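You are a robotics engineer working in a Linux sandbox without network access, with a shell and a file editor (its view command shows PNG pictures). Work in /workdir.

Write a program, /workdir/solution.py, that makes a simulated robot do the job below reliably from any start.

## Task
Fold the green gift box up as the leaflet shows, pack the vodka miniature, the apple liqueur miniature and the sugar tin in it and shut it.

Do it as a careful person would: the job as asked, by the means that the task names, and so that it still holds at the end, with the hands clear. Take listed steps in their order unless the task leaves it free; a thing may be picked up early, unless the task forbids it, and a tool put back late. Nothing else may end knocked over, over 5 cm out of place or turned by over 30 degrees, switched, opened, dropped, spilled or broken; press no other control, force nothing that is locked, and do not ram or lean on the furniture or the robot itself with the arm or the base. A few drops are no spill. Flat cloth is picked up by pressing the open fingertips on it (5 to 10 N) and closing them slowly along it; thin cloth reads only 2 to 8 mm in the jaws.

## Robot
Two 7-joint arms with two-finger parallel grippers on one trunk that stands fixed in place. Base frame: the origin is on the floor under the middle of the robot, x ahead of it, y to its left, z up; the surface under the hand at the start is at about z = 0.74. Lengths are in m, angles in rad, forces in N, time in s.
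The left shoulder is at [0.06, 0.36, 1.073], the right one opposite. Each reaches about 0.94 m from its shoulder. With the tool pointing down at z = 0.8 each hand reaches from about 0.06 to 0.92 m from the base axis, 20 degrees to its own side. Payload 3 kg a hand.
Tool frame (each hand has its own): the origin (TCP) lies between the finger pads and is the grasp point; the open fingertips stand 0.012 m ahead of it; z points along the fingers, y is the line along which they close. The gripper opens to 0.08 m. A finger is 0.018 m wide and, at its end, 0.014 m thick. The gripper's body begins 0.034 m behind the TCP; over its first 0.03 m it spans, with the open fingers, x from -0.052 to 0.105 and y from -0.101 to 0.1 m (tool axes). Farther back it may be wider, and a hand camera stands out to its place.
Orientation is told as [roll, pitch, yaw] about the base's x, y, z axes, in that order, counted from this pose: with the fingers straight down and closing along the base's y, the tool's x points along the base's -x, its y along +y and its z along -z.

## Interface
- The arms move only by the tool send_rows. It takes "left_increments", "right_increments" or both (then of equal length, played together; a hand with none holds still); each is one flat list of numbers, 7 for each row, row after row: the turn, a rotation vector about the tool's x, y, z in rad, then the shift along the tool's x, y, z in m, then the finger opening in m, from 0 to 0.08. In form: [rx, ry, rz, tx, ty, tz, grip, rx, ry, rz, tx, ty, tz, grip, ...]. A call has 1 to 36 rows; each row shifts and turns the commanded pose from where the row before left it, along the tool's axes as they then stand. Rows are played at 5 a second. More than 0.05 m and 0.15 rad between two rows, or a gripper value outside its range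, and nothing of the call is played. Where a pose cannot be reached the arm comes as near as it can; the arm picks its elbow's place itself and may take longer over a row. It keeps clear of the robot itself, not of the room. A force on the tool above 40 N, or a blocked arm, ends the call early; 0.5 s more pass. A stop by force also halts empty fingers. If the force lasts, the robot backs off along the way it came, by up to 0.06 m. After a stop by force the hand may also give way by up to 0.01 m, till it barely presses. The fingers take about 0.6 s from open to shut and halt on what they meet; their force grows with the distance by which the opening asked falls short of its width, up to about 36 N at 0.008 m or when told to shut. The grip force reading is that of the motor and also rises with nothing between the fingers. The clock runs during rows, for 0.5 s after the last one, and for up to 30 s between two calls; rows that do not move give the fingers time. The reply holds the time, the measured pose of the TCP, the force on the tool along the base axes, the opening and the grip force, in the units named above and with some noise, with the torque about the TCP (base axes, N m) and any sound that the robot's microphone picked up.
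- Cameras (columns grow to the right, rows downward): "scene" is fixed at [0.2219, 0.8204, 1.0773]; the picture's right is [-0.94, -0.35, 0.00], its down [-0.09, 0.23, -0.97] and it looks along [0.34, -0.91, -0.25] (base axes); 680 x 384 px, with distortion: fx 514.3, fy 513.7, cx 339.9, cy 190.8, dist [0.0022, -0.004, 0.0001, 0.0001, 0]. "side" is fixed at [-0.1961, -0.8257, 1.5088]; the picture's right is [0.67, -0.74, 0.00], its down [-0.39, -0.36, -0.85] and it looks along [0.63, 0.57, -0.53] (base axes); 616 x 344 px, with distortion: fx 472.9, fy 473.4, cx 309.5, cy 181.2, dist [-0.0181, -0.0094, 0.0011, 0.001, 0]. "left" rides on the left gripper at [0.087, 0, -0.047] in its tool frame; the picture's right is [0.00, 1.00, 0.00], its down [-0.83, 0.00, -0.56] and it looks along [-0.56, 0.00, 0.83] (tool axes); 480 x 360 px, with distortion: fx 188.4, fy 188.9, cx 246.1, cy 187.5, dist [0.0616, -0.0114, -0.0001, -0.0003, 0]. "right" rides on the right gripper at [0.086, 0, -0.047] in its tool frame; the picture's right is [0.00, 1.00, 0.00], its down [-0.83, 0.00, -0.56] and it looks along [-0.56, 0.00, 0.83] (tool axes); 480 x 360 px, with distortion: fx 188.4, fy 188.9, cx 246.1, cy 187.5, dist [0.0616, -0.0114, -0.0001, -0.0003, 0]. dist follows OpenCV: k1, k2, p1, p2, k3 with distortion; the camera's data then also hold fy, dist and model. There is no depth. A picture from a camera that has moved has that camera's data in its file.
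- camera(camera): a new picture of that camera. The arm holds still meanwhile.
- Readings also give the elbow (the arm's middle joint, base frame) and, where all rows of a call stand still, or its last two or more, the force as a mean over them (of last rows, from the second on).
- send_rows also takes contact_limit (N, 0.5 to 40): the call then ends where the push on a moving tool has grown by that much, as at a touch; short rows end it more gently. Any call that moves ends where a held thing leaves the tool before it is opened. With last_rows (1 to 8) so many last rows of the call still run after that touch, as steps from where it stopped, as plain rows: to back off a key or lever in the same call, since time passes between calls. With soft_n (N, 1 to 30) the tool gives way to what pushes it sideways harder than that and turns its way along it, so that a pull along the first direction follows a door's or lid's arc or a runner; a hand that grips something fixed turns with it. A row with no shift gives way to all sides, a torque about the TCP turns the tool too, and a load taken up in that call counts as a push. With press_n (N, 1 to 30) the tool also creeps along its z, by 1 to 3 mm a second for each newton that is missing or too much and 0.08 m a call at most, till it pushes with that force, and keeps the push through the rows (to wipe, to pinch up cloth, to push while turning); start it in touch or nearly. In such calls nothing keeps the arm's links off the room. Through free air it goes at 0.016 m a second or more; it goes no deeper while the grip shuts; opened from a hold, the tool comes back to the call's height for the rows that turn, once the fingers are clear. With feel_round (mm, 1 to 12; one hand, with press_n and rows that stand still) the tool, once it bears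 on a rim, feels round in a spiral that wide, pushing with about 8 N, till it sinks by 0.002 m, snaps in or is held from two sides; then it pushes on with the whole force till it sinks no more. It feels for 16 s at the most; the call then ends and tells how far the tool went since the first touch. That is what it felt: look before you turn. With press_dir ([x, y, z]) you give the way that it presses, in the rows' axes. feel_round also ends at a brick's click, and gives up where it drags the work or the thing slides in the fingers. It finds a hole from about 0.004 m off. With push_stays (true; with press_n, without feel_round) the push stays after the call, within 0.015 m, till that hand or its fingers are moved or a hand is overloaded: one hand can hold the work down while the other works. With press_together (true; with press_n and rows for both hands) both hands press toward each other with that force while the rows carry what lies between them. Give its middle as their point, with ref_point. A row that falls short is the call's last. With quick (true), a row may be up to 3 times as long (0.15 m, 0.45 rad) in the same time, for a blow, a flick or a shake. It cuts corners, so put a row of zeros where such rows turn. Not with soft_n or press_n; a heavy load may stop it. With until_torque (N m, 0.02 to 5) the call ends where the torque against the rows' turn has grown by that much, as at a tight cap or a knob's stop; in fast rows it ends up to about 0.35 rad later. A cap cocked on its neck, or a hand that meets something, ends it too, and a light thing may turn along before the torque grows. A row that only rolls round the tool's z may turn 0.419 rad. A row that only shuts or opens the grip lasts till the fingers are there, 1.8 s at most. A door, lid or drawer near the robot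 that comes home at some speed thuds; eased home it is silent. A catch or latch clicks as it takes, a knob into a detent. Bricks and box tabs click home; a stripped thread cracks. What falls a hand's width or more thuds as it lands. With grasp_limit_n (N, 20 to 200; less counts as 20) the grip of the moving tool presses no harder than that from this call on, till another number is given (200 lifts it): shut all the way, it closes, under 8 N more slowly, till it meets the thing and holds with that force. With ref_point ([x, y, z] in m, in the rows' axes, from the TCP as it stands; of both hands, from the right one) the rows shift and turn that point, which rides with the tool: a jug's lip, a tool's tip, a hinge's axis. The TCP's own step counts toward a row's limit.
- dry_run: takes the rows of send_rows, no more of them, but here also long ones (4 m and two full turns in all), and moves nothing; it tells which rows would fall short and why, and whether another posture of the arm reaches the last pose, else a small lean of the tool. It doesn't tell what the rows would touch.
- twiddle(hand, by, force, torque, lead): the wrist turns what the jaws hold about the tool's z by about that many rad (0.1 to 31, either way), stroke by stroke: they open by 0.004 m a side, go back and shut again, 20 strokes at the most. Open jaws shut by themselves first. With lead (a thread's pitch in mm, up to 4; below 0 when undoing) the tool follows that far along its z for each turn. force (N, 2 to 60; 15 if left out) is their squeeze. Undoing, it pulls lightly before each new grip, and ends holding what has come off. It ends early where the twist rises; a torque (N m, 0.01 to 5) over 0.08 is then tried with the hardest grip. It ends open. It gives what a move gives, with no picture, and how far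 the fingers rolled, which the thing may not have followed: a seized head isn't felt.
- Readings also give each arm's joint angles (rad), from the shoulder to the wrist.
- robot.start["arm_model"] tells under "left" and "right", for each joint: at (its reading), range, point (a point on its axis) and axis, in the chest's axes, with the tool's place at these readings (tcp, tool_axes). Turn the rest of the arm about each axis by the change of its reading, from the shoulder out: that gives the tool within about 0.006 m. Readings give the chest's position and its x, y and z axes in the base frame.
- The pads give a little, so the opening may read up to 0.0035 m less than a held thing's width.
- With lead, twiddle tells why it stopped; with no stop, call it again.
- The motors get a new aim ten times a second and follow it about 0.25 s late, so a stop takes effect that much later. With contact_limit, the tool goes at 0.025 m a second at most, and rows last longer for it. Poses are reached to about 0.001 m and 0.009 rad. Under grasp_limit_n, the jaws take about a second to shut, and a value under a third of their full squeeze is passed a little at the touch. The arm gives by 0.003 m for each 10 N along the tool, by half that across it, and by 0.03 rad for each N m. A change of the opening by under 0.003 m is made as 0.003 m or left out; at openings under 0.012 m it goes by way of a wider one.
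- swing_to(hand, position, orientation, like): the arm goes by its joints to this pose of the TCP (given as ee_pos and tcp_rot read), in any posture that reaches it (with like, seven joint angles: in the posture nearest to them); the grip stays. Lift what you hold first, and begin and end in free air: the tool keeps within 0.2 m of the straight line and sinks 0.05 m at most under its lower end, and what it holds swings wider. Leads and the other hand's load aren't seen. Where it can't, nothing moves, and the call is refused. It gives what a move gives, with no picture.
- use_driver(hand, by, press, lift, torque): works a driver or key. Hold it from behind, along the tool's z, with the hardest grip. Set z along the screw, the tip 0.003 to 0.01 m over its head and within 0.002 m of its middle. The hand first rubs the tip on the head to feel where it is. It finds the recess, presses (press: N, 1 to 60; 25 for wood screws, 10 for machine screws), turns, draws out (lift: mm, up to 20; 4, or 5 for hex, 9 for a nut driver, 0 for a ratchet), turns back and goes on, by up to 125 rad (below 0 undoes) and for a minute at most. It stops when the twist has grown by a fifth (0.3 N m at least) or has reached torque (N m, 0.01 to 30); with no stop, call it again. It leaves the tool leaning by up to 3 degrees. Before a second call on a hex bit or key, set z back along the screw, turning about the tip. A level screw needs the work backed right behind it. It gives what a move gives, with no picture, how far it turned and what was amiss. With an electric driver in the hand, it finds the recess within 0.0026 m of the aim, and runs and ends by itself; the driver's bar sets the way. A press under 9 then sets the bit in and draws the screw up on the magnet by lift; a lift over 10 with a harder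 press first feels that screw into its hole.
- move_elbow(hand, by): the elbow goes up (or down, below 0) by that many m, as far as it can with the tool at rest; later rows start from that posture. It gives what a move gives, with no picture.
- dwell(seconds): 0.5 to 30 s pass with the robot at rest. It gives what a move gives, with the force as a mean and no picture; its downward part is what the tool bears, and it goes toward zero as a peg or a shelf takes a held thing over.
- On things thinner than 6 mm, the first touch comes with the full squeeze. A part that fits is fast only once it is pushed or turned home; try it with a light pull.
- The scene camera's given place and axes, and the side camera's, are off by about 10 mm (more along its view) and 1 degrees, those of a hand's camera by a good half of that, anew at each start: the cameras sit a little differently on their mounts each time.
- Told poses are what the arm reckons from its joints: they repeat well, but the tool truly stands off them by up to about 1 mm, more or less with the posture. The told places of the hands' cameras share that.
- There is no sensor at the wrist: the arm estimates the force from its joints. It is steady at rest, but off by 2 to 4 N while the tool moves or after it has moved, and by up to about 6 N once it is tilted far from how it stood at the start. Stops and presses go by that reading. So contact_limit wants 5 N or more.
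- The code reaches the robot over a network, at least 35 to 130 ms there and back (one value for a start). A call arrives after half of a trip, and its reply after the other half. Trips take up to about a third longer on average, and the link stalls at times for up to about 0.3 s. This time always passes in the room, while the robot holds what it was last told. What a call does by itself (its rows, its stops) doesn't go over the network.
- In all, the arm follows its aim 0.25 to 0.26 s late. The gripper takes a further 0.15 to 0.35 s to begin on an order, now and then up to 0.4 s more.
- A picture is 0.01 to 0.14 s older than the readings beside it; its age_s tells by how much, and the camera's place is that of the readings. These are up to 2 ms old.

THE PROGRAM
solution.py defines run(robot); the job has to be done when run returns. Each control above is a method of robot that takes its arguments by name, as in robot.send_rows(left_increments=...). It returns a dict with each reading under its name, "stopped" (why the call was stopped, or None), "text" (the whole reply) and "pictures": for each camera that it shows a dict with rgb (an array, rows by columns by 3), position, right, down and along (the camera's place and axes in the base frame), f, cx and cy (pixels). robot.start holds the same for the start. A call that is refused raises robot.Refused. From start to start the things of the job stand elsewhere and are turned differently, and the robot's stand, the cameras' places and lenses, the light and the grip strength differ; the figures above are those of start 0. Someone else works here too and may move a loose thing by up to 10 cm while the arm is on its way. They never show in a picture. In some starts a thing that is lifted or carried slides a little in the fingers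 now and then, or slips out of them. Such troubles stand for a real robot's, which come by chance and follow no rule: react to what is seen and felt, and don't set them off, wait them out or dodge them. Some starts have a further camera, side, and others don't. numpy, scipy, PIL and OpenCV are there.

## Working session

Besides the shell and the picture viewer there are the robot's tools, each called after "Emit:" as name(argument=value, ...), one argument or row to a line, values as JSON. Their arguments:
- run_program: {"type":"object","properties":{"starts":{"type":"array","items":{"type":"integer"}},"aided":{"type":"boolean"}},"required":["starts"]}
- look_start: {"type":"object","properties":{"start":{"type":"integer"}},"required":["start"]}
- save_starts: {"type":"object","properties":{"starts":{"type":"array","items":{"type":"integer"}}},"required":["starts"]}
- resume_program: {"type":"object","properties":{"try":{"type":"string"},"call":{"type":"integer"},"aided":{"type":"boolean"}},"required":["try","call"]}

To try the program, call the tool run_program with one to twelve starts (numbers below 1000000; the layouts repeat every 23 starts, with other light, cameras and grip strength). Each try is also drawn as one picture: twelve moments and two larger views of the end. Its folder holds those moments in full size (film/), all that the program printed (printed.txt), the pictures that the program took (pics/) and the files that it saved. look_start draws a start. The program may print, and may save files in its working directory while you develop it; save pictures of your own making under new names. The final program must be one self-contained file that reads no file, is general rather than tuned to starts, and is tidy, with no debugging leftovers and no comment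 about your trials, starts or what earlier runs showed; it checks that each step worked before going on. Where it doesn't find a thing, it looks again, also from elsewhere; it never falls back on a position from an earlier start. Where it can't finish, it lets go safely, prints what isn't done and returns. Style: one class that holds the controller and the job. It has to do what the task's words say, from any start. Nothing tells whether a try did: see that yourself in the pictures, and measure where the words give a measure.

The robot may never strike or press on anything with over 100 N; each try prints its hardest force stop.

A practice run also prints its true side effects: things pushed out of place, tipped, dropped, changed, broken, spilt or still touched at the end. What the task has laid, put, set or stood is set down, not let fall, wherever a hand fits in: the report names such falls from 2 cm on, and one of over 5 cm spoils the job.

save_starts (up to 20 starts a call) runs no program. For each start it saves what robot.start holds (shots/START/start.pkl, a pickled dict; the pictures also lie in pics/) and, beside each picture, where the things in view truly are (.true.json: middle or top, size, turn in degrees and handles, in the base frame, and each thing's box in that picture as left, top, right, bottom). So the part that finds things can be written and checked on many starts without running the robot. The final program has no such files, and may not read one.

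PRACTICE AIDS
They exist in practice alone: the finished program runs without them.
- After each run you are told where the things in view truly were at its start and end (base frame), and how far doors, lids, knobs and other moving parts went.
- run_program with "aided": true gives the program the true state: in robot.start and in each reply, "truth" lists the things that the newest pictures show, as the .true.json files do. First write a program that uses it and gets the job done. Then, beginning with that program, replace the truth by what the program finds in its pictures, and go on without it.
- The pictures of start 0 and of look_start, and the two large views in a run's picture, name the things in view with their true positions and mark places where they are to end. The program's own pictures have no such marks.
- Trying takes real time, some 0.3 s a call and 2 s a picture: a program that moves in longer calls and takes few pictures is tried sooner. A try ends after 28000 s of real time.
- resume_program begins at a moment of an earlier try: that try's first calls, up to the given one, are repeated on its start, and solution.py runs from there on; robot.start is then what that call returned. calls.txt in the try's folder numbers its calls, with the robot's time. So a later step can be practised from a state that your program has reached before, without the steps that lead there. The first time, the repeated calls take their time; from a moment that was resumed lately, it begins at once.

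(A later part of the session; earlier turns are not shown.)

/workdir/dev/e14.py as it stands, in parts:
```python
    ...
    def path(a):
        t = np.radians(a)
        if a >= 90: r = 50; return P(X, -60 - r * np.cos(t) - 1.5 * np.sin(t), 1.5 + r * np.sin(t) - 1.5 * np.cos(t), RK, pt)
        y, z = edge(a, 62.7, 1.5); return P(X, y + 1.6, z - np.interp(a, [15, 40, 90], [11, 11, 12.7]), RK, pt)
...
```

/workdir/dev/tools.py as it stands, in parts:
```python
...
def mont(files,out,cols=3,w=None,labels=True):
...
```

```bash
cd /workdir && cat dev/main.py
```

```text
import re

import numpy as np
import cv2
from scipy.spatial.transform import Rotation

HANDS = ('left', 'right')
TABLE = 740.0
DOWN = np.diag([-1.0, 1.0, -1.0])


def turn(axis, degrees):
    return Rotation.from_rotvec(np.radians(degrees) * np.asarray(axis, float)).as_matrix()


def rx(degrees):
    return turn((1, 0, 0), degrees)


def ry(degrees):
    return turn((0, 1, 0), degrees)


def rz(degrees):
    return turn((0, 0, 1), degrees)


def pose(place, axes=np.eye(3), point=(0, 0, 0)):
    """The pose with these axes that has its own `point` at `place`."""
    T = np.eye(4)
    T[:3, :3] = axes
    T[:3, 3] = np.asarray(place, float) - axes @ np.asarray(point, float)
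    return T


def hinge(point, axes):
    return pose(point, axes, point)


def shift(x=0.0, y=0.0, z=0.0):
    return pose((x, y, z))


def twist(A, B):
    return Rotation.from_matrix(A[:3, :3].T @ B[:3, :3]).as_rotvec()


def blend(A, B, s):
    return pose(A[:3, 3] + s * (B[:3, 3] - A[:3, 3]), A[:3, :3] @ Rotation.from_rotvec(s * twist(A, B)).as_matrix())


def polar(degrees):
    return np.array([np.cos(np.radians(degrees)), np.sin(np.radians(degrees))])


def steps(a, b, size):
    return np.linspace(a, b, int(np.ceil(abs(b - a) / size)) + 1)


def hand_of(side):
    return 'right' if side > 0 else 'left'


def outward(side, lean=0.0):
    """Jaws across the box, camera and lean toward this side."""
    return ry(side * lean) @ rz(90 + 90 * side) @ DOWN


ALONG = rz(90) @ DOWN


def rectangle(x0, x1, y0, y1):
    return [(x0, y0), (x1, y0), (x1, y1), (x0, y1)]


def cut_blank():
    """Each panel of the flat blank: its parent, a point on its crease, the crease's axis and its outline."""
    tuck = [(90, 243.9), (90, 282), (84, 295), (72, 300)]
    ear = [(100, 65), (157.5, 66), (157.5, 107), (132, 121), (100, 122.5)]
    wing = [(92, 126.5), (100, 127), (112, 133.3), (125.3, 146), (146.5, 178), (146.5, 222), (92, 240)]
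    panels = {'base': (None, (0, 0), (1, 0), rectangle(-103.4, 103.4, -61.6, 61.6)),
              'front': ('base', (0, -61.6), (-1, 0), rectangle(-100, 100, -124.3, -61.6)),
              'back': ('base', (0, 61.6), (1, 0), rectangle(-100, 100, 61.6, 124.6)),
              'lid': ('back', (0, 124.6), (1, 0), rectangle(-92, 92, 124.6, 243.9)),
              'tuck': ('lid', (0, 243.9), (1, 0), tuck + [(-x, y) for x, y in tuck[::-1]])}
    for side in (1, -1):
        name = hand_of(side) + ' '
        for part, parent, crease, outline in (
                ('back ear', 'back', 100, ear), ('front ear', 'front', 100, [(x, -y) for x, y in ear[::-1]]),
                ('wall', 'base', 103.4, rectangle(103.4, 166.3, -63.5, 63.5)), ('top', name + 'wall', 166.3, rectangle(166.3, 173.1, -60, 60)),
                ('inner', name + 'top', 173.1, [(173.1, -59.5), (234, -55.5), (234, 55.5), (173.1, 59.5)]), ('wing', 'lid', 92, wing)):
            panels[name + part] = (parent, (side * crease, 0), (0, -side), [(side * x, y) for x, y in outline[::side]])
    return panels


PANELS = cut_blank()


def panel_pose(name, folds):
    """Where a panel's flat coordinates lie in the box's frame, with the creases at these angles."""
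    parent, point, axis, _ = PANELS[name]
    return panel_pose(parent, folds) @ hinge((*point, 1.5), turn((*axis, 0), folds.get(name, 0))) if parent else np.eye(4)


def against(place, axes):
    """Shut fingers with these axes that touch a panel's outer face at this place on it."""
    normal = -place[:3, 2]
    return pose(place[:3, 3] + normal * (np.abs(normal @ axes[:, :2]) @ (9, 14)), axes, (0, 0, 12))


class Trouble(Exception):
    pass


class Slipped(Trouble):
    pass


class GiftBox:
    def __init__(self, robot):
        self.robot = robot
        self.state = dict(robot.start)
        self.aim = {h: self.measured(h) for h in HANDS}
        self.jaws = {h: 80.0 for h in HANDS}
        self.box = np.eye(4)
        self.keep = 0.6
        self.holding = set()
        self.fold = {}
        self.clicks = 0
        self.headroom = 170.0

    # ------------------------------------------------------------------ control

    def call(self, control, **args):
        reply = getattr(self.robot, control)(**args)
        self.state.update(reply)
        self.clicks += reply.get('text', '').count('click')
        return reply

    def measured(self, hand):
        axes = Rotation.from_euler('xyz', self.state[hand + '_tcp_rot']).as_matrix() @ DOWN
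        return pose(np.array(self.state[hand + '_ee_pos']) * 1e3, axes)

    def force(self, hand):
        return np.array(self.state[hand + '_ft_force'])

    def width(self, hand):
        return self.state[hand + '_grip_width'] * 1e3

    def play(self, ways, jaws=None, speed=200.0, **options):
        """Takes the hands through their poses (base frame) together, easing in and out."""
        jaws = jaws or {}
        count = max(len(way) for way in ways.values())
        ways = {h: [self.aim[h]] + list(way) + [way[-1]] * (count - len(way)) for h, way in ways.items()}
        widths = {h: np.broadcast_to(jaws.get(h, self.jaws[h]), count) for h in ways}
        length = [max(max(np.linalg.norm(w[i + 1][:3, 3] - w[i][:3, 3]) / 45, np.linalg.norm(twist(w[i], w[i + 1])) / 0.14)
                      for w in ways.values()) for i in range(count)]
        rows = []
        for i in range(count):
            before, after, marks = sum(length[:i]), sum(length[i + 1:]), [0.0]
            while len(marks) == 1 or marks[-1] < length[i] - 1e-9:
                starting = np.sqrt(0.44 * (before + marks[-1])) + 0.16
                ending = max(np.sqrt(0.44 * (length[i] - marks[-1] + after)) - 0.22, 0.06)
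                marks.append(marks[-1] + min(speed / 225, 1.0, starting, ending))
            rows += [{h: (blend(w[i], w[i + 1], m / marks[-1]), widths[h][i]) for h, w in ways.items()} for m in marks[1:]]
        while rows:
            args = {h + '_increments': [] for h in ways}
            for row in rows[:36]:
                for h, (T, w) in row.items():
                    step = self.aim[h][:3, :3].T @ (T[:3, 3] - self.aim[h][:3, 3])
                    args[h + '_increments'] += [float(v) for v in (*twist(self.aim[h], T), *step / 1e3, w / 1e3)]
                    self.aim[h], self.jaws[h] = T, w
            why = self.call('send_rows', **args, **options)['stopped']
            if not why and all(np.linalg.norm(self.measured(h)[:3, 3] - self.aim[h][:3, 3]) < 15 for h in ways):
                rows = rows[36:]
                continue
            self.aim = {h: self.measured(h) for h in HANDS}
            lost = re.search(r'row (\d+) \((\w+) hand\).*left the tool', why or '')
            if not lost:
                raise Trouble(why or 'a pose was out of reach')
            if lost[2] in self.holding:
                raise Slipped(why)
            rows = rows[max(int(lost[1]) - 1, 1):]

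    def move(self, hand, *way, jaws=None, speed=200.0):
        """Takes one hand through poses given in the box's frame."""
        way = [self.box @ T for T in way] or [self.aim[hand]]
        self.play({hand: way}, {} if jaws is None else {hand: jaws}, speed)

    def pinch(self, hand):
        self.move(hand, jaws=0)
        self.holding.add(hand)

    def release(self, hand, width=30.0):
        self.holding.discard(hand)
        self.move(hand, jaws=width)

    def local(self, hand):
        return np.linalg.inv(self.box) @ self.aim[hand]

    def wait(self, seconds):
        self.call('dwell', seconds=float(seconds))

    def swing(self, hand, T):
        """Goes over everything to a pose in free air, and turns the elbow away from the other arm on the way."""
        def raised(P):
            return shift(z=max(TABLE + self.headroom - P[2, 3], 0)) @ P

        if self.aim[hand][2, 3] < TABLE + self.headroom - 5:
            self.play({hand: [raised(self.aim[hand])]})
        rpy = Rotation.from_matrix(T[:3, :3] @ DOWN).as_euler('xyz')
        like = [-0.8, 0.7, 1.15, 2.3, -0.85, 0.65, 0.9 + float(rpy[2] if hand == 'left' else -rpy[2])]
        self.call('swing_to', hand=hand, position=[float(v) for v in raised(T)[:3, 3] / 1e3], orientation=[float(v) for v in rpy], like=like)
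        self.aim[hand] = self.measured(hand)
        if self.aim[hand][2, 3] > T[2, 3] + 5:
            self.play({hand: [T]})

    # ------------------------------------------------------------------ folding

    def raise_front(self):
        holder, worker = ('left', 'right') if self.box[1, 1] > 0 else ('right', 'left')
        side = 1 if worker == 'right' else -1
        back = (0, -side * 52, 12)

        def press(y, z):
            return pose((-32 * side, y, z), outward(-side), (0, 0, 12))

        def finger(y, z):
            return pose((32 * side, y, z), outward(side), back)

        def on_edge(angle, radius, below):
            c, s = polar(angle)
            return finger(-61.6 - radius * c - below * s, 1.5 + radius * s - below * c)

        def behind(angle):
            if angle >= 90:
                return shift(y=1.6) @ on_edge(angle, 50, 1.5)
            return shift(y=1.6, z=-np.interp(angle, (40, 90), (11, 12.7))) @ on_edge(angle, 62.7, 1.5)

        self.swing(holder, self.box @ shift(x=-28 * side) @ press(100, 200))
        self.swing(worker, self.box @ shift(x=68 * side) @ finger(-135, 200))
        self.play({holder: [self.box @ press(62, z) for z in (60, 6)], worker: [self.box @ finger(-135, 60), self.box @ finger(-131, 4)]},
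                  {holder: 80, worker: 76})
        self.move(holder, press(62, -4), speed=15)
        self.move(worker, finger(-128, 1), finger(-119.3, 1), speed=10)
        self.move(worker, *[on_edge(a, 57.7, 0.5) for a in steps(3, 50, 4)], speed=20)
        self.wait(2)
        self.move(worker, finger(-140, 50))
        self.move(holder, press(62, 12), press(185, 12), press(185, 6))
        self.move(holder, press(185, -4), speed=15)
        self.move(worker, finger(-135, 20), finger(-128, 6))
        self.move(worker, *[behind(a) for a in steps(15, 151.5, 7)], speed=60)
        self.wait(10)
        self.note('front held')
        self.move(worker, *[behind(a) for a in steps(145, 70, 12)], speed=120)
        self.play({holder: [self.box @ press(185, 110)], worker: [shift(z=90) @ self.aim[worker]]})
        self.note('front')

    def front_grip(self, x, side, radius=50.0):
        return pose((x, -61.6, 1.5 + radius), outward(side))

    def hold_front(self, side, x=25.0):
        hand = hand_of(side)
        self.swing(hand, self.box @ self.front_grip(side * x, side, 130))
        self.move(hand, self.front_grip(side * x, side), jaws=40)
        self.pinch(hand)

    def let_go(self, hand, width=30.0, rise=80.0):
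        self.release(hand, width)
        self.play({hand: [shift(z=rise) @ self.aim[hand]]})

    def corner(self, side, x, y, z):
        """The shut fingers, leaning outward, with the inner edge of their tips at this place."""
        return pose((side * x, y, z), outward(side, 25), (-9, 0, 12))

    def get_under(self, side, edge, y, lift):
        hand, holder = hand_of(side), hand_of(-side)
        for _ in range(4):
            rest = self.local(holder)
            try:
                self.play({hand: [self.box @ self.corner(side, edge + 25, y, 90)], holder: [self.box @ shift(z=lift) @ rest]}, {hand: 0})
                self.move(hand, self.corner(side, edge + 12, y, 20), self.corner(side, edge - 8.5, y, 20), speed=120)
                self.note('under')
                self.move(holder, rest, speed=80)
                return
            except Slipped:
                self.note('slipped')
                self.let_go(holder, 40, 40)
                self.move(hand, self.corner(side, edge + 25, y, 25), self.corner(side, edge + 25, y, 90))
                self.locate()
                self.hold_front(-side)
                self.locate()
        raise Trouble('the box keeps slipping')

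    def fold_back_ear(self, side):
        hand = hand_of(side)

        def at(angle, radius=46.0):
            x, z = (100, 1.5) + radius * polar(angle - 2)
            return self.corner(side, x, 88, z)

        self.get_under(side, 157.5, 88, 77)
        self.move(hand, *[at(a) for a in steps(30, 88 / self.keep, 12)], speed=90)
        self.wait(7)
        self.note('back ear held')
        self.move(hand, *[at(a) for a in steps(135, 65, 18)], self.corner(side, 140, 88, 100))
        self.note('back ear')

    def fold_front_ear(self, side):
        hand = hand_of(side)

        def at(angle, z=42.0):
            c, s = polar(angle)
            x, y = (100, -62.3) + np.interp(angle, (90, 140), (34, 46)) * polar(angle) + (1.5 + 14 * abs(c)) * np.array([s, -c])
            return self.corner(side, x, y, z)

        self.move(hand, at(-50, 100), at(-50))
        self.move(hand, *[at(a) for a in steps(-40, 88 / self.keep, 12)], speed=90)
        self.wait(7)
        self.note('front ear held')
        self.move(hand, *[at(a) for a in steps(135, 65, 18)], at(65, 100))
        self.note('front ear')

    def start_side(self, side):
        hand = hand_of(side)

        def at(angle):
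            x, z = (103.4, 1.5) + 112 * polar(angle)
            return self.corner(side, x, -5, z)

        self.get_under(side, 234, -5, 55)
        self.move(hand, *[at(a) for a in steps(16, 64, 8)], speed=90)
        self.wait(3)
        self.note('side held')
        self.move(hand, *[at(a) for a in steps(56, 32, 8)], self.corner(side, 235, -5, 70), self.corner(side, 235, -5, 140))
        self.note('side')

    def ear_grip(self, wall, ear, lean, out=0.0):
        grip = pose((-100, 97.6, 43.5), rx(-lean) @ ALONG, (0, 0, out))
        return hinge((0, 61.6, 1.5), rx(wall)) @ hinge((-100, 0, 1.5), ry(ear - 90)) @ grip

    def raise_back(self):
        self.swing('left', self.box @ self.ear_grip(0, 88, 35, 90))
        for end, lean in ((60, 35), (89, 60)):
            start = self.fold.get('back', 0)
            self.move('left', self.ear_grip(start, 88, lean, 50), self.ear_grip(start, 88, lean), jaws=30)
            self.pinch('left')
            self.note('ear pinched')
            self.move('left', *[self.ear_grip(a, np.interp(a - start, (0, 25), (88, 65)), lean) for a in steps(start + 5, end, 6)], speed=90)
            self.note('back raised')
            if end < 88:
                self.wait(5)
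                self.move('left', *[self.ear_grip(a, np.interp(a, (30, 45), (88, 65)), lean) for a in steps(55, 28, 5)], speed=90)
                self.release('left')
                self.move('left', self.ear_grip(28, 88, lean, 50))
                self.locate()
                self.note('back rests')

    @staticmethod
    def chain(outer, top, along):
        """A point on the outside of the inner wall, with the outer wall and both top creases at these angles."""
        inner = polar(outer + 2 * top)
        return (103.4, 1.5) + 62.9 * polar(outer) + 6.8 * polar(outer + top) + along * inner + 1.5 * np.array([inner[1], -inner[0]])

    def roll_side(self, side):
        hand = hand_of(side)

        def finger(x, z, width, lean, back=0.0):
            return pose((side * x, 0, z), ry(side * lean) @ ALONG, (0, side * (width / 2 + back), 12))

        def push(outer, top):
            x, z = self.chain(outer, top, 43)
            return finger(max(x, self.chain(outer, top, 61)[0]), z, 44, 12, 14)

        self.swing(hand, self.box @ finger(245, 150, 44, 12, 14))
        self.move(hand, finger(245, 42, 44, 12, 14), jaws=44)
        self.move(hand, *[push(*a) for a in ((20, 2), (30, 2), (42, 4), (55, 6), (70, 10), (84, 15))], speed=70)
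        self.note('up', hand)
        self.move(hand, *[push(*a) for a in ((88, 25), (90, 35), (90, 45))], speed=60)
        self.note('level', hand)
        for tops in ((50, 55, 60), (65, 70), (75, 80)):
            way, widths = [], []
            for top in tops:
                x, z = self.chain(90, top, 29 + (top - 45) / 5)
                widths.append(109 - x)
                way.append(finger(x, z, widths[-1], np.interp(top, (55, 80), (12, 0))))
            self.move(hand, *way, jaws=widths, speed=20)
            self.note(f'top {top}', hand)
        def squeeze(lean):
            return pose((side * 98.5, 0, 37), ry(side * lean) @ ALONG)

        self.move(hand, shift(x=-side * 4) @ squeeze(-9), jaws=30, speed=60)
        self.move(hand, jaws=0)
        self.note('squeezed', hand)
        self.clicks = 0
        for lean in (1, -8) * 5:
            self.move(hand, squeeze(lean))
            self.note(f'lean {lean}', hand)
            if self.clicks >= 2:
                break
        self.let_go(hand, 40, 100)
        self.note('free', hand)

    # ------------------------------------------------------------------ packing

    def park(self, hand):
        self.swing(hand, pose((420, 420 if hand == 'left' else -420, TABLE + 340), DOWN))

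    def pack(self, name, slot):
        thing = self.things[name]
        hand = 'left' if (np.linalg.inv(self.box) @ thing)[0, 3] < 0 else 'right'
        if slot:
            grips = [pose((0, -3, 18), rz(a) @ DOWN) for a in (90, -90)]
        else:
            grips = [pose((0, 0, 23), rz(a) @ DOWN) for a in range(0, 360, 15)]
        grip = min(grips, key=lambda G: (thing @ G)[0, 0])
        self.swing(hand, shift(z=250) @ thing @ grip)
        self.play({hand: [shift(z=60) @ thing @ grip, thing @ grip]}, {hand: 72})
        self.pinch(hand)
        self.note('picked')
        self.play({hand: [shift(z=260) @ thing @ grip]})
        if slot:
            y = 3 - (ALONG @ np.linalg.inv(grip)[:3, 3])[1]
            down = pose((29.5 * slot, y, 4), ry(-12 * slot) @ ALONG, (0, 21 * slot, 18))
        else:
            down = pose((0, 0, 36.5), ALONG)
        self.move(hand, shift(y=-20, z=250) @ down, shift(y=-8, z=90) @ down, shift(z=60) @ down, down)
        self.note('lowered')
        self.release(hand, self.width(hand) + 9)
        self.move(hand, down @ shift(z=-60), shift(y=-20, z=250) @ down)
        self.note('packed')
        self.park(hand)

    # ------------------------------------------------------------------ shutting

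    def tuck_grip(self, side, angle=0.0, out=0.0):
        return panel_pose('tuck', {'back': 88, 'tuck': angle}) @ pose((side * 30, 286 + out, 1.5), rx(-90) @ outward(side))

    def hold_tuck(self, side):
        hand = hand_of(side)
        self.swing(hand, self.box @ self.tuck_grip(side, out=70))
        self.move(hand, self.tuck_grip(side), jaws=50)
        self.pinch(hand)

    def fold_wing(self, side):
        hand, wing = hand_of(side), hand_of(side) + ' wing'
        axes = rz(-side * 15) @ ry(side * 60) @ ALONG

        def at(angle):
            return against(panel_pose(wing, {'back': 88, wing: angle}) @ shift(side * 128, 192), axes)

        self.swing(hand, self.box @ shift(x=side * 70, z=60) @ at(-25))
        self.move(hand, shift(x=side * 45) @ at(-25), at(-25), jaws=0)
        self.move(hand, *[at(a) for a in steps(-15, 93 / self.keep, 12)], speed=90)
        self.wait(7)
        self.note('wing held')
        self.move(hand, *[at(a) for a in steps(140, 65, 18)], shift(x=side * 90, z=40) @ at(65))
        self.note('wing')

    def hold_wall(self, side):
        hand = hand_of(side)
        down = pose((side * 105, 0, 66), outward(side, 38), (-3, 0, 12))
        self.swing(hand, self.box @ shift(x=side * 70, z=80) @ down)
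        self.move(hand, shift(x=side * 10, z=15) @ down, shift(z=4) @ down, jaws=70)
        self.move(hand, shift(z=-5) @ down, speed=15)
        self.note('wall held')

    def bend_tuck(self, side):
        hand = hand_of(side)
        self.move(hand, *[self.tuck_grip(side, a) for a in steps(8, 100, 8)], speed=120)
        self.wait(7)
        self.note('tuck held')
        self.move(hand, *[self.tuck_grip(side, a) for a in steps(92, 58, 8)])
        self.release(hand, 40)
        self.move(hand, self.tuck_grip(side, 58, 50), shift(z=60) @ self.tuck_grip(side, 30, 50))
        self.note('tuck')

    def shut_lid(self, side):
        hand = hand_of(side)

        def on_tuck(lid, tuck):
            place = panel_pose('tuck', {'back': 88, 'lid': lid, 'tuck': tuck}) @ (side * 20, 274, 0, 1)
            return pose(place[:3], rx(np.clip(lid + tuck / 2 - 92, -25, 28)) @ outward(side), (0, side * 20, 12))

        def on_lid(lid, tilt, width):
            place = panel_pose('lid', {'back': 88, 'lid': lid}) @ (side * 20, 212, 0, 1)
            return pose(place[:3], rx(tilt) @ outward(side), (0, -side * width / 2, 12))

        self.move(hand, shift(z=60) @ on_tuck(0, 50), on_tuck(0, 50), jaws=40)
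        for way in (((6, 62), (12, 72), (17, 85), (22, 98)), ((28, 108), (35, 112), (42, 112), (50, 112)), ((57, 112), (64, 112), (71, 112))):
            self.move(hand, *[on_tuck(*a) for a in way], speed=70)
            self.note(f'lid {way[-1]}')
        self.move(hand, *[on_lid(71, 28 - 4 * i, 40 + 5 * i) for i in range(1, 5)], jaws=[45, 50, 55, 60], speed=50)
        self.note('lid open')
        for a, b in ((75, 86), (88, 92), (93, 94.5)):
            self.move(hand, *[on_lid(c, 12, 60) for c in steps(a, b, 4)], speed=30)
            self.note(f'lid {b}')
        self.play({hand: [shift(z=120) @ self.aim[hand]]})
        self.note('lid free')

    def note(self, text, *cameras):
        pass

    def stage_front(self):
        self.locate()
        self.raise_front()

    def stage_right_flaps(self):
        self.locate()
        self.swing('right', self.box @ self.corner(1, 200, 60, 140))
        self.hold_front(-1)
        self.locate()
        self.fold_back_ear(1)
        self.fold_front_ear(1)
        self.start_side(1)
        self.let_go('left')

    def stage_left_flaps(self):
        self.swing('left', self.box @ self.corner(-1, 200, 60, 140))
        self.hold_front(1)
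        self.locate()
        self.fold_back_ear(-1)
        self.fold_front_ear(-1)

    def stage_back(self):
        self.let_go('right')
        self.hold_front(1, 70)
        self.locate()
        self.raise_back()
        self.let_go('right')

    def stage_right_side(self):
        self.headroom = 170
        self.locate()
        self.roll_side(1)

    def stage_left_side(self):
        self.move('left', *[self.ear_grip(89, a, 60) for a in (72, 80)], speed=90)
        self.release('left', 20)
        self.move('left', self.ear_grip(89, 80, 60, 90))
        self.note('ear free')
        self.swing('left', self.box @ self.corner(-1, 240, -5, 140))
        self.locate()
        self.hold_front(1, 70)
        self.locate()
        self.start_side(-1)
        self.roll_side(-1)

    def stage_pack(self):
        self.headroom = 340
        self.let_go('right')
        self.park('left')
        self.park('right')
        for name, slot in (('vodka miniature', -1), ('apple liqueur miniature', 1), ('sugar tin', 0)):
            self.locate()
            self.pack(name, slot)

    def stage_wings(self):
        self.locate()
        self.hold_tuck(-1)
        self.fold_wing(1)
        self.let_go('left', 40, 70)
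        self.park('left')
        self.park('right')
        self.locate()
        self.hold_tuck(1)
        self.fold_wing(-1)

    def stage_tuck(self):
        self.hold_wall(-1)
        self.bend_tuck(1)

    def stage_lid(self):
        self.locate()
        self.shut_lid(1)
        self.play({'left': [shift(z=80) @ self.aim['left']]})
        self.park('left')
        self.wait(3)
        self.note('end')

    STAGES = ('front', 'right_flaps', 'left_flaps', 'back', 'right_side', 'left_side', 'pack', 'wings', 'tuck', 'lid')
```

```bash
cd /workdir && cat dev/wrap.py st.sh dev/fake.py dev/tools.py dev/lay.py
```

```text
# ---- practice wrapper (never part of the final file)
import pickle, base64, time
np.set_printoptions(precision=1, suppress=True, linewidth=200)
SHORT = {'front wall': 'F', 'back wall': 'B', 'tuck flap': 'tuck', 'lid': 'lid'}
for _s in ('left', 'right'):
    SHORT.update({f'{_s} {a}': _s[0] + b for a, b in (('front ear', 'fe'), ('back ear', 'be'), ('outer wall', 'o'), ('wall top', 't'), ('inner wall', 'i'), ('lid wing', 'w'))})
def mine(k):
    for a, b in (('front wall', 'front'), ('back wall', 'back'), ('tuck flap', 'tuck'), ('outer wall', 'wall'), ('wall top', 'top'), ('inner wall', 'inner'), ('lid wing', 'wing')): k = k.replace(a, b)
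    return k
class Dev(GiftBox):
    def __init__(s, robot):
        s.n = 0; s.truth = {}; s.sounds = []; s.shown = {}
        super().__init__(robot); s.take(robot.start)
    def take(s, rep):
        t = rep.get('truth')
        if t:
            if isinstance(t, dict): t = t.get('things', t)
            for x in t: s.truth[x['name'].replace('green gift box ', '')] = dict(x, at=s.n)
        for l in (rep.get('text') or '').split('\n'):
            if any(k in l for k in ('click', 'sound', 'heard', 'thud')): s.sounds.append(l[:80])
    def call(s, control, **a):
        r = super().call(control, **a); s.n += 1; s.take(r); return r
    def look(s, cams):
        n0 = s.n
        for c in cams: s.call('camera', camera=c)
        return n0
    def note(s, text, *cams):
        if text == 'back raised' and type(s.robot).__name__ == 'Fake':
            for x in s.robot.things:
                if x['name'].endswith('back wall'): x['now'] = 25
        if not VERBOSE or (VERBOSE is not True and not any(text.startswith(v) for v in VERBOSE)): return
        n0 = s.look(('scene', 'left', 'right')); b = s.truth['green gift box']
        d = (np.linalg.inv(s.box) @ np.r_[np.array(b['centre']) * 1e3, 1])[:3]
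        ang = ' '.join(f"{SHORT[k]}={s.truth[k]['now']:.1f}" for k in SHORT if k in s.truth and s.truth[k]['at'] > n0 and (abs(s.truth[k]['now'] - s.shown.get(k, 0)) > 0.6))
        s.shown.update({k: v['now'] for k, v in s.truth.items() if k in SHORT and v['at'] > n0 and abs(v['now'] - s.shown.get(k, 0)) > 0.6})
        print(f"#{s.n} {text}: box{np.round(d).astype(int) if b['at'] > n0 else '?'} {ang} |", ' '.join(f"{h[0]} w={s.width(h):.1f} F={np.round(s.box[:3,:3].T@s.force(h)).astype(int)}" for h in HANDS), *s.sounds); s.sounds = []
    def true_box(s):
        b = s.truth['green gift box']; c = np.array(b['centre']); yaw = b['yaw']; num = []
        for k, off in (('tuck flap', 90), ('lid', 90), ('back wall', 90), ('left inner wall', 180), ('right inner wall', 0), ('left wall top', 180), ('right wall top', 0), ('left outer wall', 180), ('right outer wall', 0), ('front wall', -90)):
            if k in s.truth and 'pivot' in s.truth[k] and s.truth[k]['at'] == b['at']:
                v = np.array(s.truth[k]['pivot']) - c
                d = (np.degrees(np.arctan2(v[1], v[0])) - off - yaw + 180) % 360 - 180
                if abs(d) < 1 and np.linalg.norm(v) > 0.1: num.append(d)
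        if num: yaw += np.mean(num)
        return pose([c[0] * 1e3, c[1] * 1e3, TABLE], rz(yaw))
    def locate(s):
        s.look(('scene', 'left', 'right')); s.box = s.true_box()
        s.fold = {mine(k): v['now'] for k, v in s.truth.items() if k in SHORT}
        s.things = {k: pose([*np.array(v['centre'][:2]) * 1e3, TABLE], rz(v['yaw'])) for k, v in s.truth.items() if k in ('vodka miniature', 'apple liqueur miniature', 'sugar tin')}
def run(robot):
    c = Dev(robot); names = list(c.STAGES)
    if RESUME:
        st = pickle.loads(base64.b64decode(RESUME)); first = st.pop('_next'); c.__dict__.update(st); names = names[names.index(first):] if first in names else names[names.index(st['_done']) + 1:]
    try:
        for i, n in enumerate(names):
            getattr(c, 'stage_' + n)()
            st = {k: v for k, v in c.__dict__.items() if k not in ('robot', 'state')}; st['_done'] = n; st['_next'] = None
            if type(robot).__name__ != 'Fake': pickle.dump(st, open(f'after_{n}.pkl', 'wb'))
            print(f'== {n} done at call {c.n}, t={c.state["clock"]}')
            if n == UNTIL: break
    except Trouble as e:
        print('TROUBLE', e, c.state['text'][:300].split('clock')[0], *[np.round(c.state[h + '_joint angles'], 2).tolist() for h in HANDS]); globals()['VERBOSE'] = True; c.note('trouble')
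#!/bin/bash
# usage: [UNTIL=stage] [V='("a","b")'] ./st.sh [run stage_done]
cd /workdir
python3 - "$@" <<'PY'
import sys, glob, base64, pickle, os
res = 'None'
if len(sys.argv) > 2:
    f = glob.glob(f'runs/{sys.argv[1]}*/**/after_{sys.argv[2]}.pkl', recursive=True)[0]
    raw = open(f, 'rb').read(); res = repr(base64.b64encode(raw).decode()); print('resume', f.split('/')[1], 'call', pickle.loads(raw)['n'])
src = open('dev/main.py').read().split('\n\ndef run(robot):')[0]
open('solution.py', 'w').write(src + open('dev/wrap.py').read() + f"\nRESUME = {res}\nUNTIL = {os.environ.get('UNTIL')!r}\nVERBOSE = {os.environ.get('V', 'True')}\n")
PY
"""Kinematic stand-in for the robot: reports reach errors and arm-arm distance."""
import re, os, sys, pickle, json, glob, importlib.util, io, contextlib
sys.path.insert(0, '/workdir/dev')
from geo import *
from lib0 import rpy_of, rv
class Fake:
    fake = True
    class Refused(Exception): pass
    def __init__(s, n):
        s.start = pickle.load(open(f'/workdir/shots/{n}/start.pkl', 'rb'))
        s.things = sum([json.load(open(f))['things'] for f in glob.glob(f'/workdir/shots/{n}/pics/*.true.json')], [])
        s.start['truth'] = s.things
        s.q = {h: np.array(s.start[h + '_joint angles']) for h in ('left', 'right')}
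        s.T = {h: pose(s.start[h + '_ee_pos'], rot_of(s.start[h + '_tcp_rot'])) for h in s.q}
        s.w = {h: .08 for h in s.q}; s.t = 0; s.n = 0; s.log = []
    def rep(s):
        o = {'clock': round(s.t, 1), 'stopped': None, 'text': '', 'truth': s.things}
        for h in s.q:
            o.update({h + '_ee_pos': s.T[h][:3, 3].copy(), h + '_tcp_rot': rpy_of(s.T[h][:3, :3]), h + '_ft_force': np.zeros(3), h + '_torque': np.zeros(3), h + '_grip_width': s.w[h], h + '_gripper_force': 0., h + '_joint angles': s.q[h], h + '_elbow': frames(h, s.q[h])[3][:3, 3]})
        return o
    def send_rows(s, left_increments=None, right_increments=None, **kw):
        rows = {h: np.reshape(v, (-1, 7)) for h, v in (('left', left_increments), ('right', right_increments)) if v is not None}
        s.n += 1; worst = 0; near = (999,); low = (999,)
        for i in range(len(next(iter(rows.values())))):
            for h, r in rows.items():
                r = r[i]; assert np.linalg.norm(r[:3]) <= .1501 and np.linalg.norm(r[3:6]) <= .05 and 0 <= r[6] <= .08, r
                s.T[h] = s.T[h] @ pose(r[3:6], rv(r[:3])); s.w[h] = r[6]
                s.q[h], e = ik(h, s.T[h], s.q[h]); worst = max(worst, e)
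            A = {h: arm_parts(h, s.q[h], s.w[h]) for h in s.q}
            near = min(near, nearest(A['left'], A['right'])[0])
            low = min([low] + [(round(float(V[:, 2].min() - .74) * 1e3, 1), h, k) for h in A for k, V in A[h].items() if k[0] != 'f'])
            s.t += .2
        s.t += .6
        if worst > .002 or near[0] < 15 or low[0] < 15: s.log.append(f'call {s.n}: reach err {worst*1e3:.0f} near {near} low {low}')
        return s.rep()
    def camera(s, camera):
        s.n += 1; return {'pictures': {camera: s.start['pictures'].get(camera)}, 'truth': s.things}
    def move_elbow(s, hand, by):
        q = s.q[hand]; z0 = frames(hand, q)[3][2, 3]; sg = 1 if hand == 'left' else -1
        for _ in range(200):
            F = frames(hand, q)
            if abs(F[3][2, 3] - z0) >= abs(by): break
            n = np.linalg.svd(jac(hand, F))[2][-1] * .02
            if (frames(hand, q + n)[3][1, 3] - F[3][1, 3]) * sg * by > 0: n = -n
            q, e = ik(hand, s.T[hand], q + n)
        s.q[hand] = q; s.n += 1; s.log.append(f'elbow {hand} {np.round(q,2)} {np.round(F[3][:3,3],2)}'); return s.rep()
    def swing_to(s, hand, position, orientation, like=None):
        s.T[hand] = pose(position, rot_of(orientation)); s.q[hand], e = ik(hand, s.T[hand], like, 100); s.n += 1
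        if e > .002: s.log.append(f'swing {hand} err {e}')
        return s.rep()
    def dwell(s, seconds): s.n += 1; return s.rep()
if __name__ == '__main__':
    spec = importlib.util.spec_from_file_location('sol', '/workdir/solution.py'); m = importlib.util.module_from_spec(spec); spec.loader.exec_module(m)
    for n in sys.argv[1:]:
        f = Fake(int(n))
        out = io.StringIO()
        with contextlib.redirect_stdout(out): m.run(f)
        print(' '.join(f'{a}:{b}' for a, b in re.findall(r'== (\w+) done at call (\d+)', out.getvalue())))
        print(n, 'calls', f.n, 't %.0f' % f.t); print('\n'.join('   ' + l for l in [l for l in f.log if int((re.findall(r'call (\d+)', l) or [9999])[0]) >= int(os.environ.get('FROM', 0))][:20]))
import cv2,numpy as np,glob,sys
def project(p,P):
    d=np.asarray(P,float)-p['position']
    z=d@p['along']; x=d@p['right']/z; y=d@p['down']/z
    k1,k2,p1,p2,k3=p['dist']; r2=x*x+y*y; f=1+k1*r2+k2*r2*r2+k3*r2**3
    u=p['cx']+p['f']*(x*f+2*p1*x*y+p2*(r2+2*x*x)); v=p['cy']+p['fy']*(y*f+p1*(r2+2*y*y)+2*p2*x*y)
    bad=(z<=0.01)|(r2>3.5)
    return np.where(bad,-99,u),np.where(bad,-99,v)
def mont(files,out,cols=3,w=None,labels=True):
    ims=[cv2.imread(f) if isinstance(f,str) else f for f in files]
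    w=w or 1800//cols
    ims=[cv2.resize(i,(w,int(i.shape[0]*w/i.shape[1])),interpolation=cv2.INTER_CUBIC) for i in ims]
    h=max(i.shape[0] for i in ims)
    ims=[np.pad(i,((0,h-i.shape[0]),(0,0),(0,0))) for i in ims]
    if labels:
        for i,f in zip(ims,files):
            if isinstance(f,str): cv2.putText(i,f.split('/')[-1][:-4],(5,18),0,0.55,(0,0,255),2)
    while len(ims)%cols: ims.append(ims[0]*0)
    cv2.imwrite(out,np.vstack([np.hstack(ims[i:i+cols]) for i in range(0,len(ims),cols)]))
if __name__=='__main__':
    # usage: tools.py run glob cols [width] [from] [to]
    run=sorted(glob.glob('/workdir/runs/*'))[-1] if sys.argv[1]=='last' else glob.glob('/workdir/runs/'+sys.argv[1]+'*')[0]
    fs=sorted(sum([glob.glob(run+'/'+g) for g in sys.argv[2].split(',')],[]))
    a=int(sys.argv[5]) if len(sys.argv)>5 else 0; b=int(sys.argv[6]) if len(sys.argv)>6 else None
    print(run,len(fs))
    mont(fs[a:b],'/workdir/v/m.png',int(sys.argv[3]),int(sys.argv[4]) if len(sys.argv)>4 else None)
import json,glob,numpy as np,pickle
def truth(n):
    t={}
    for f in glob.glob(f'/workdir/shots/{n}/pics/*.true.json'):
        for x in json.load(open(f))['things']: t[x['name'].replace('green gift box ','')]=x
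    return t
if __name__=='__main__':
  for n in range(23):
    t=truth(n); b=t['green gift box']; c=np.array(b['centre'][:2])*1e3; a=np.radians(b['yaw']); R=np.array([[np.cos(a),np.sin(a)],[-np.sin(a),np.cos(a)]])
    st=pickle.load(open(f'/workdir/shots/{n}/start.pkl','rb'))
    print(n,c.round().astype(int),round(b['yaw']),*[f"{k[0]}{np.round(np.array(t[k]['centre'][:2])*1e3).astype(int)}" for k in('vodka miniature','apple liqueur miniature','sugar tin') if k in t],'cam',np.round(st['pictures']['scene']['position'],2),'side' if 'side' in st['pictures'] else '', [k for k in t if not any(w in k for w in('wall','ear','lid','tuck','mini','tin','box','inside'))])
```

```bash
cd /workdir
ls runs | tail -12; for s in 13 9 6; do echo == $s; head -30 runs/052_start$s/printed.txt | cut -c1-220; done
```

```text
044_start22
045_start22
046_start22
047_start22
048_start22
049_start22
050_start22
051_start22
052_start13
052_start15
052_start6
052_start9
== 13
#19 front held: box[0 4 2]  | l w=80.0 F=[-1 -1 14] r w=76.0 F=[ 0  0 -2]
#24 front: box[0 3 2]  | l w=80.0 F=[0 0 0] r w=76.0 F=[ 1  1 -1]
== front done at call 24, t=49.1
#46 back ear held: box[0 0 2]  | l w=0.0 F=[1 0 1] r w=0.0 F=[-1 -2 -2]
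#50 back ear: box[0 0 2]  | l w=0.0 F=[0 0 2] r w=0.0 F=[-1  0 -3]
#56 front ear held: box[0 0 2]  | l w=0.0 F=[0 0 1] r w=0.0 F=[-2  0 -1]
#60 front ear: box[0 0 2]  | l w=0.0 F=[0 0 1] r w=0.0 F=[-1  0 -3]
== right_flaps done at call 68, t=125.8
#87 back ear held: box[0 0 2]  | l w=0.0 F=[ 1 -1  2] r w=0.0 F=[-1  0 -2]
#91 back ear: box[0 0 2]  | l w=0.0 F=[0 0 1] r w=0.0 F=[ 1 -1 -3]
#97 front ear held: box[0 0 2]  | l w=0.0 F=[0 0 0] r w=0.0 F=[ 1  0 -1]
#101 front ear: box[0 0 2]  | l w=0.0 F=[ 1 -2  0] r w=0.0 F=[ 0  0 -1]
== left_flaps done at call 101, t=182.4
#127 back rests: box[0 0 2]  | l w=30.0 F=[ 1 -1 -1] r w=0.0 F=[ 1  0 -1]
TROUBLE a pose was out of reach  [0.2, 1.37, 0.06, 0.55, 0.27, 2.1, 0.36] [-0.25, 0.7, 0.85, 2.23, -0.96, 0.63, -0.36]
#131 trouble: box[0 0 2]  | l w=30.0 F=[ 1  0 -1] r w=0.0 F=[ 1  0 -1]
== 9
TROUBLE stopped in row 8 (left hand): the force on the tool passed its limit at 40 N (the readings are from after the stop); the commanded pose is now the measured one  [-0.47, 0.7, 0.78, 2.37, -1.13, 0.52, -0.26] [0.31,
#11 trouble: box[0 3 1]  | l w=80.1 F=[0 0 0] r w=75.9 F=[0 2 1]
== 6
#19 front held: box[1 6 1] F=143.8 lfe=-16.8 rfe=-16.8 | l w=79.8 F=[ 1  4 11] r w=75.7 F=[-1 -2  8]
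#24 front: box[1 4 2] F=85.3 lfe=-5.1 rfe=-5.1 | l w=80.1 F=[ 0  0 -1] r w=75.9 F=[ 0 -1  0]
== front done at call 24, t=49.2
#46 back ear held: box[ 0 -1  2] F=89.9 rbe=145.2 | l w=2.9 F=[1 1 1] r w=0.0 F=[-1 -2  1]
#50 back ear: box[ 0 -1  2] rbe=85.6 | l w=2.9 F=[1 0 1] r w=0.0 F=[ 1 -2 -3]
#56 front ear held: box[-1  0  2] rfe=145.2 | l w=2.9 F=[ 0  0 -2] r w=0.0 F=[ 1  1 -2]
#60 front ear: box[0 0 2] rfe=85.6 | l w=2.9 F=[ 1  0 -1] r w=0.0 F=[-2  1  0]
== right_flaps done at call 68, t=125.7
#87 back ear held: box[1 0 2] lbe=145.3 ro=26.4 rt=7.1 | l w=0.0 F=[-3 -1  0] r w=2.9 F=[ 1  0 -1]
#91 back ear: box[1 0 2] lbe=85.7 | l w=0.0 F=[ 0 -2  0] r w=2.9 F=[0 0 0]
#97 front ear held: box[0 0 2] lfe=145.7 | l w=0.0 F=[-1 -3 -2] r w=2.9 F=[ 0 -1  1]
#101 front ear: box[0 0 2] lfe=85.8 | l w=0.0 F=[ 1  0 -1] r w=2.9 F=[ 0 -2  0]
== left_flaps done at call 101, t=180.5
#127 back rests: box[0 0 2] B=26.2 ri=4.5 | l w=29.9 F=[ 1  0 -1] r w=2.9 F=[-2 -1 -1]
== back done at call 132, t=237.4
#150 lean 1: box[-1  1  1] lbe=64.8 rfe=89.9 rbe=89.9 ro=90.3 rt=62.1 ri=117.6 | l w=2.9 F=[-2  0  5] r w=8.8 F=[-3  1  5]
#154 lean -8: box[0 1 1] rt=72.7 ri=107.5 | l w=2.9 F=[-1  0  5] r w=10.7 F=[-2  1  3]
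#158 lean 1: box[0 1 1] rt=63.3 ri=116.5 | l w=2.9 F=[-2  0  5] r w=9.1 F=[ 0 -1  4]
#162 lean -8: box[0 1 2] rt=73.5 ri=106.6 | l w=2.9 F=[-2  0  4] r w=10.7 F=[ 2 -4  2]
#166 lean 1: box[0 0 1] rt=63.6 ri=116.2 | l w=2.9 F=[-2  0  5] r w=9.1 F=[ 2 -3  7]
#170 lean -8: box[0 1 2] rt=73.5 ri=106.7 | l w=2.9 F=[-2  0  5] r w=10.4 F=[ 1 -2  1]
#174 lean 1: box[0 0 1] rt=64.1 ri=115.7 | l w=2.9 F=[-2  0  5] r w=9.1 F=[1 1 3]
#178 lean -8: box[0 0 2] rt=73.9 ri=106.3 | l w=2.9 F=[-2 -1  5] r w=10.4 F=[ 1 -1  2]
#182 lean 1: box[0 1 1] rt=64.3 ri=115.5 | l w=2.9 F=[-2 -1  5] r w=9.1 F=[ 1 -1  6]
#186 lean -8: box[0 0 2] rt=74.4 ri=105.8 | l w=2.9 F=[-2 -1  3] r w=10.7 F=[ 2 -1  2]
#191 free: box[0 0 1] ri=104.2 | l w=2.9 F=[-1  0  5] r w=39.5 F=[ 0 -1 -2]
== right_side done at call 191, t=287.2
#229 lean 1: box[ 2 -1  2] lfe=89.9 lbe=90.0 lo=90.4 lt=59.9 li=119.7 rt=76.2 ri=102.9 | l w=8.8 F=[-2  2  7] r w=2.9 F=[ 2 -2 -1]
#233 lean -8: box[1 0 2] lt=70.2 li=109.9 | l w=10.4 F=[0 3 4] r w=2.9 F=[ 1 -3 -2]
#237 lean 1: box[1 0 2] lt=60.5 li=119.1 | l w=8.8 F=[-2  1  4] r w=2.9 F=[ 1 -2 -2]
```

```bash
cd /workdir && python3 -c "
import sys; sys.path.insert(0,'dev')
from tools import *
import glob
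fs=sorted(glob.glob('shots/13/pics/*.png'))
print(fs)
mont(fs,'v/m.png',2,800)
" && python3 dev/lay.py | cut -c1-150
```

```text
['shots/13/pics/000_left.png', 'shots/13/pics/000_right.png', 'shots/13/pics/000_scene.png', 'shots/13/pics/000_side.png']
0 [609  87] 177 v[ 418 -301] a[ 411 -168] s[715 314] cam [0.22 0.82 1.08] side []
1 [481  28] -110 v[ 439 -273] a[ 665 -228] s[600 350] cam [ 0.19 -0.81  1.07] side []
2 [470  23] -105 v[ 373 -278] a[ 631 -281] s[729 198] cam [ 0.38 -0.93  1.07] side []
3 [ 383 -113] -93 v[ 303 -418] a[ 514 -389] s[583  87] cam [0.11 0.93 1.39] side []
4 [407 105] -87 v[ 429 -182] a[ 607 -109] s[519 509] cam [0.12 0.98 1.11] side []
5 [471 147] -79 v[ 660 -153] a[690 -38] s[605 422] cam [0.21 0.84 1.15] side []
6 [564 -11] -76 v[ 470 -333] a[ 737 -268] s[526 300] cam [ 0.09 -0.76  1.11] side []
7 [503 148] -110 v[ 533 -243] a[ 635 -138] s[699 362] cam [0.02 0.71 1.19] side []
8 [449  73] -112 v[ 423 -274] a[ 623 -238] s[699 236] cam [0.51 1.18 1.1 ] side []
9 [415 116] -86 v[ 359 -191] a[ 572 -144] s[734 337] cam [ 0.2  -0.73  1.07] side []
10 [568  20] -27 v[ 467 -190] a[ 612 -195] s[572 376] cam [0.01 0.8  1.06] side []
11 [403 173] -111 v[ 317 -129] a[ 438 -104] s[524 457] cam [0.25 0.98 1.12] side []
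12 [398 -53] -109 v[ 390 -344] a[ 567 -289] s[635 282] cam [0.24 0.75 1.25] side []
13 [520  38] -85 v[ 398 -221] a[ 674 -240] s[620 308] cam [0.56 0.85 1.24] side []
14 [471  -9] -106 v[ 424 -320] a[ 605 -276] s[470 304] cam [ 0.38 -1.25  1.29] side []
15 [491  72] -87 v[ 456 -221] a[ 648 -145] s[750 375] cam [0.13 0.82 1.21] side []
16 [479 112] -75 v[741 -74] a[ 506 -212] s[622 403] cam [ 0.24 -0.68  1.06] side []
17 [382 106] -65 v[ 371 -211] a[ 575 -121] s[700 385] cam [ 0.27 -0.77  1.2 ] side []
18 [527  11] -107 v[ 395 -251] a[ 617 -219] s[645 323] cam [ 0.22 -0.83  1.11] side []
19 [466 109] -51 v[ 515 -160] a[ 651 -108] s[596 414] cam [ 0.59 -0.79  1.06] side []
20 [554 -59] 70 v[ 599 -337] a[ 338 -180] s[750 105] cam [ 0.24 -0.82  1.05] side []
21 [533 -91] -124 v[ 319 -316] a[ 455 -368] s[716 215] cam [ 0.18 -0.93  1.12] side []
22 [477  67] -93 v[ 439 -247] a[ 673 -192] s[775 191] cam [ 0.16 -0.69  1.16] side []
```

View /workdir/v/m.png

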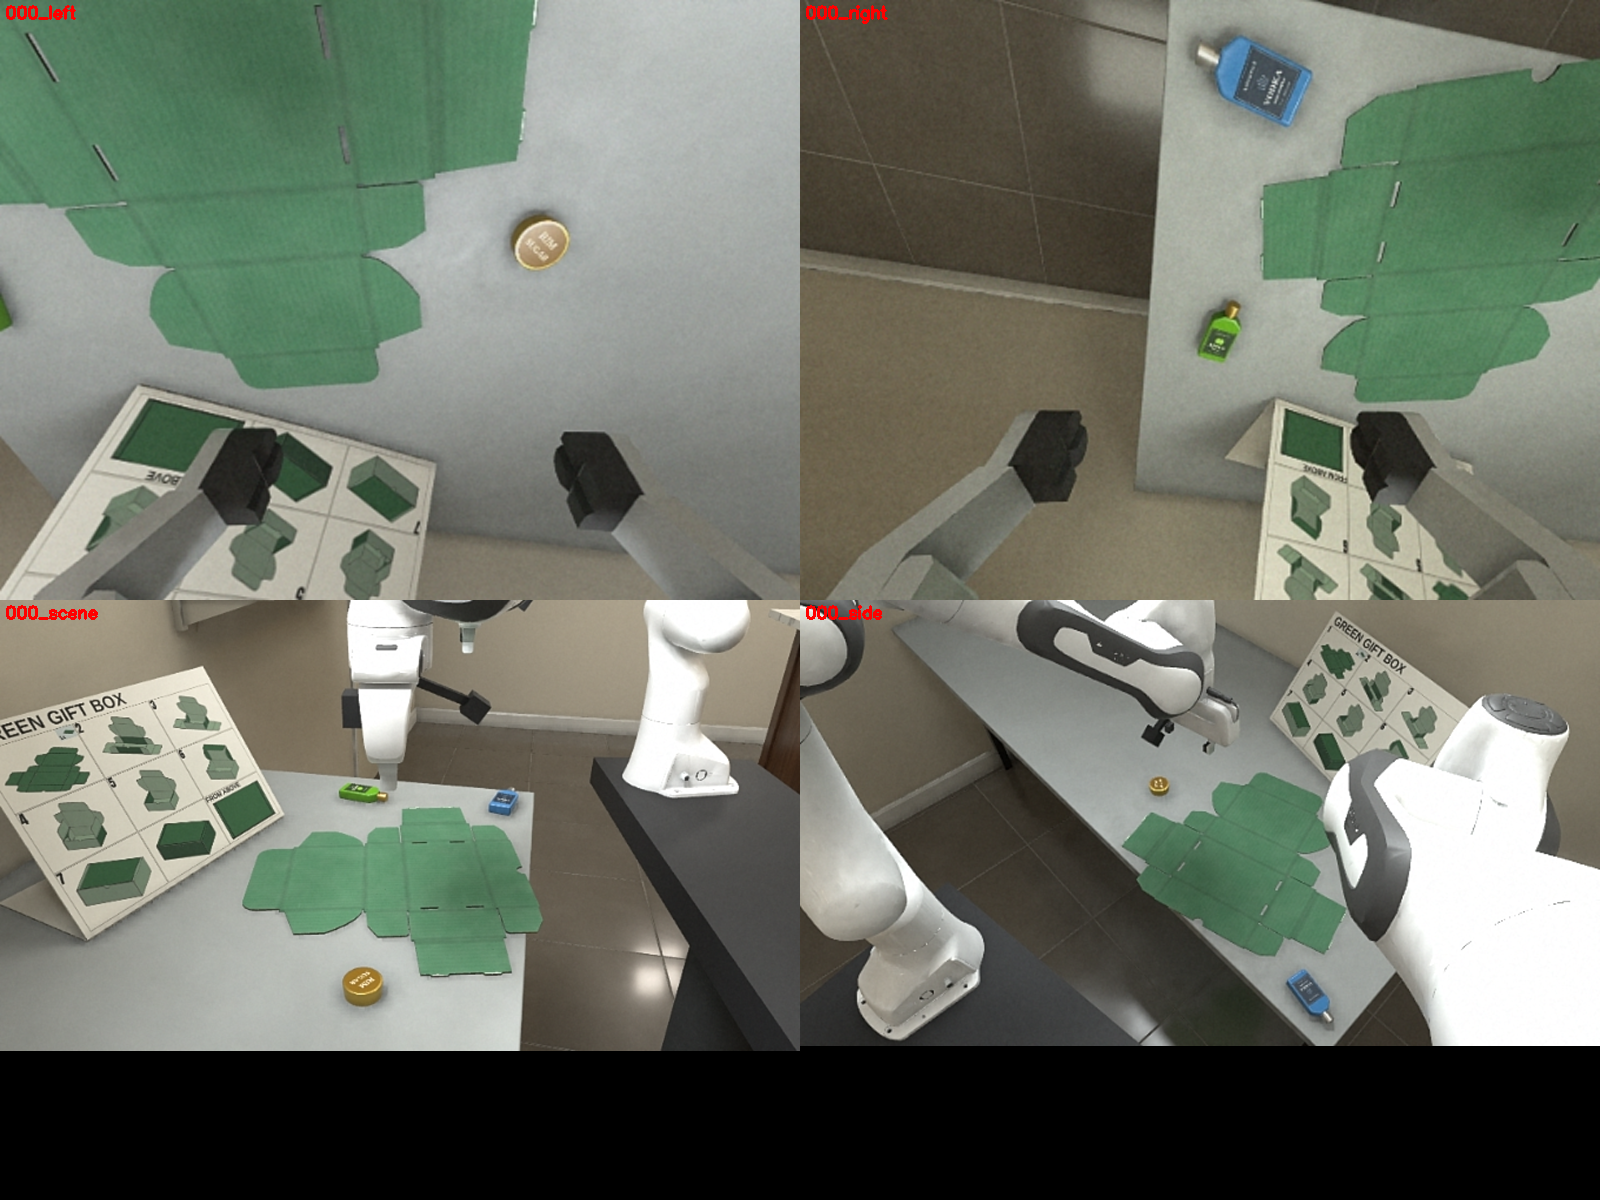

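```bash
cd /workdir && python3 -c "
import sys; sys.path.insert(0,'dev')
from tools import *
fs=[cv2.imread(f'shots/{n}/pics/000_right.png') for n in range(23)]
for n,f in enumerate(fs): cv2.putText(f,str(n),(5,30),0,1,(0,0,255),2)
mont(fs,'v/m.png',6,320)
"
```

```text
(no output)
```

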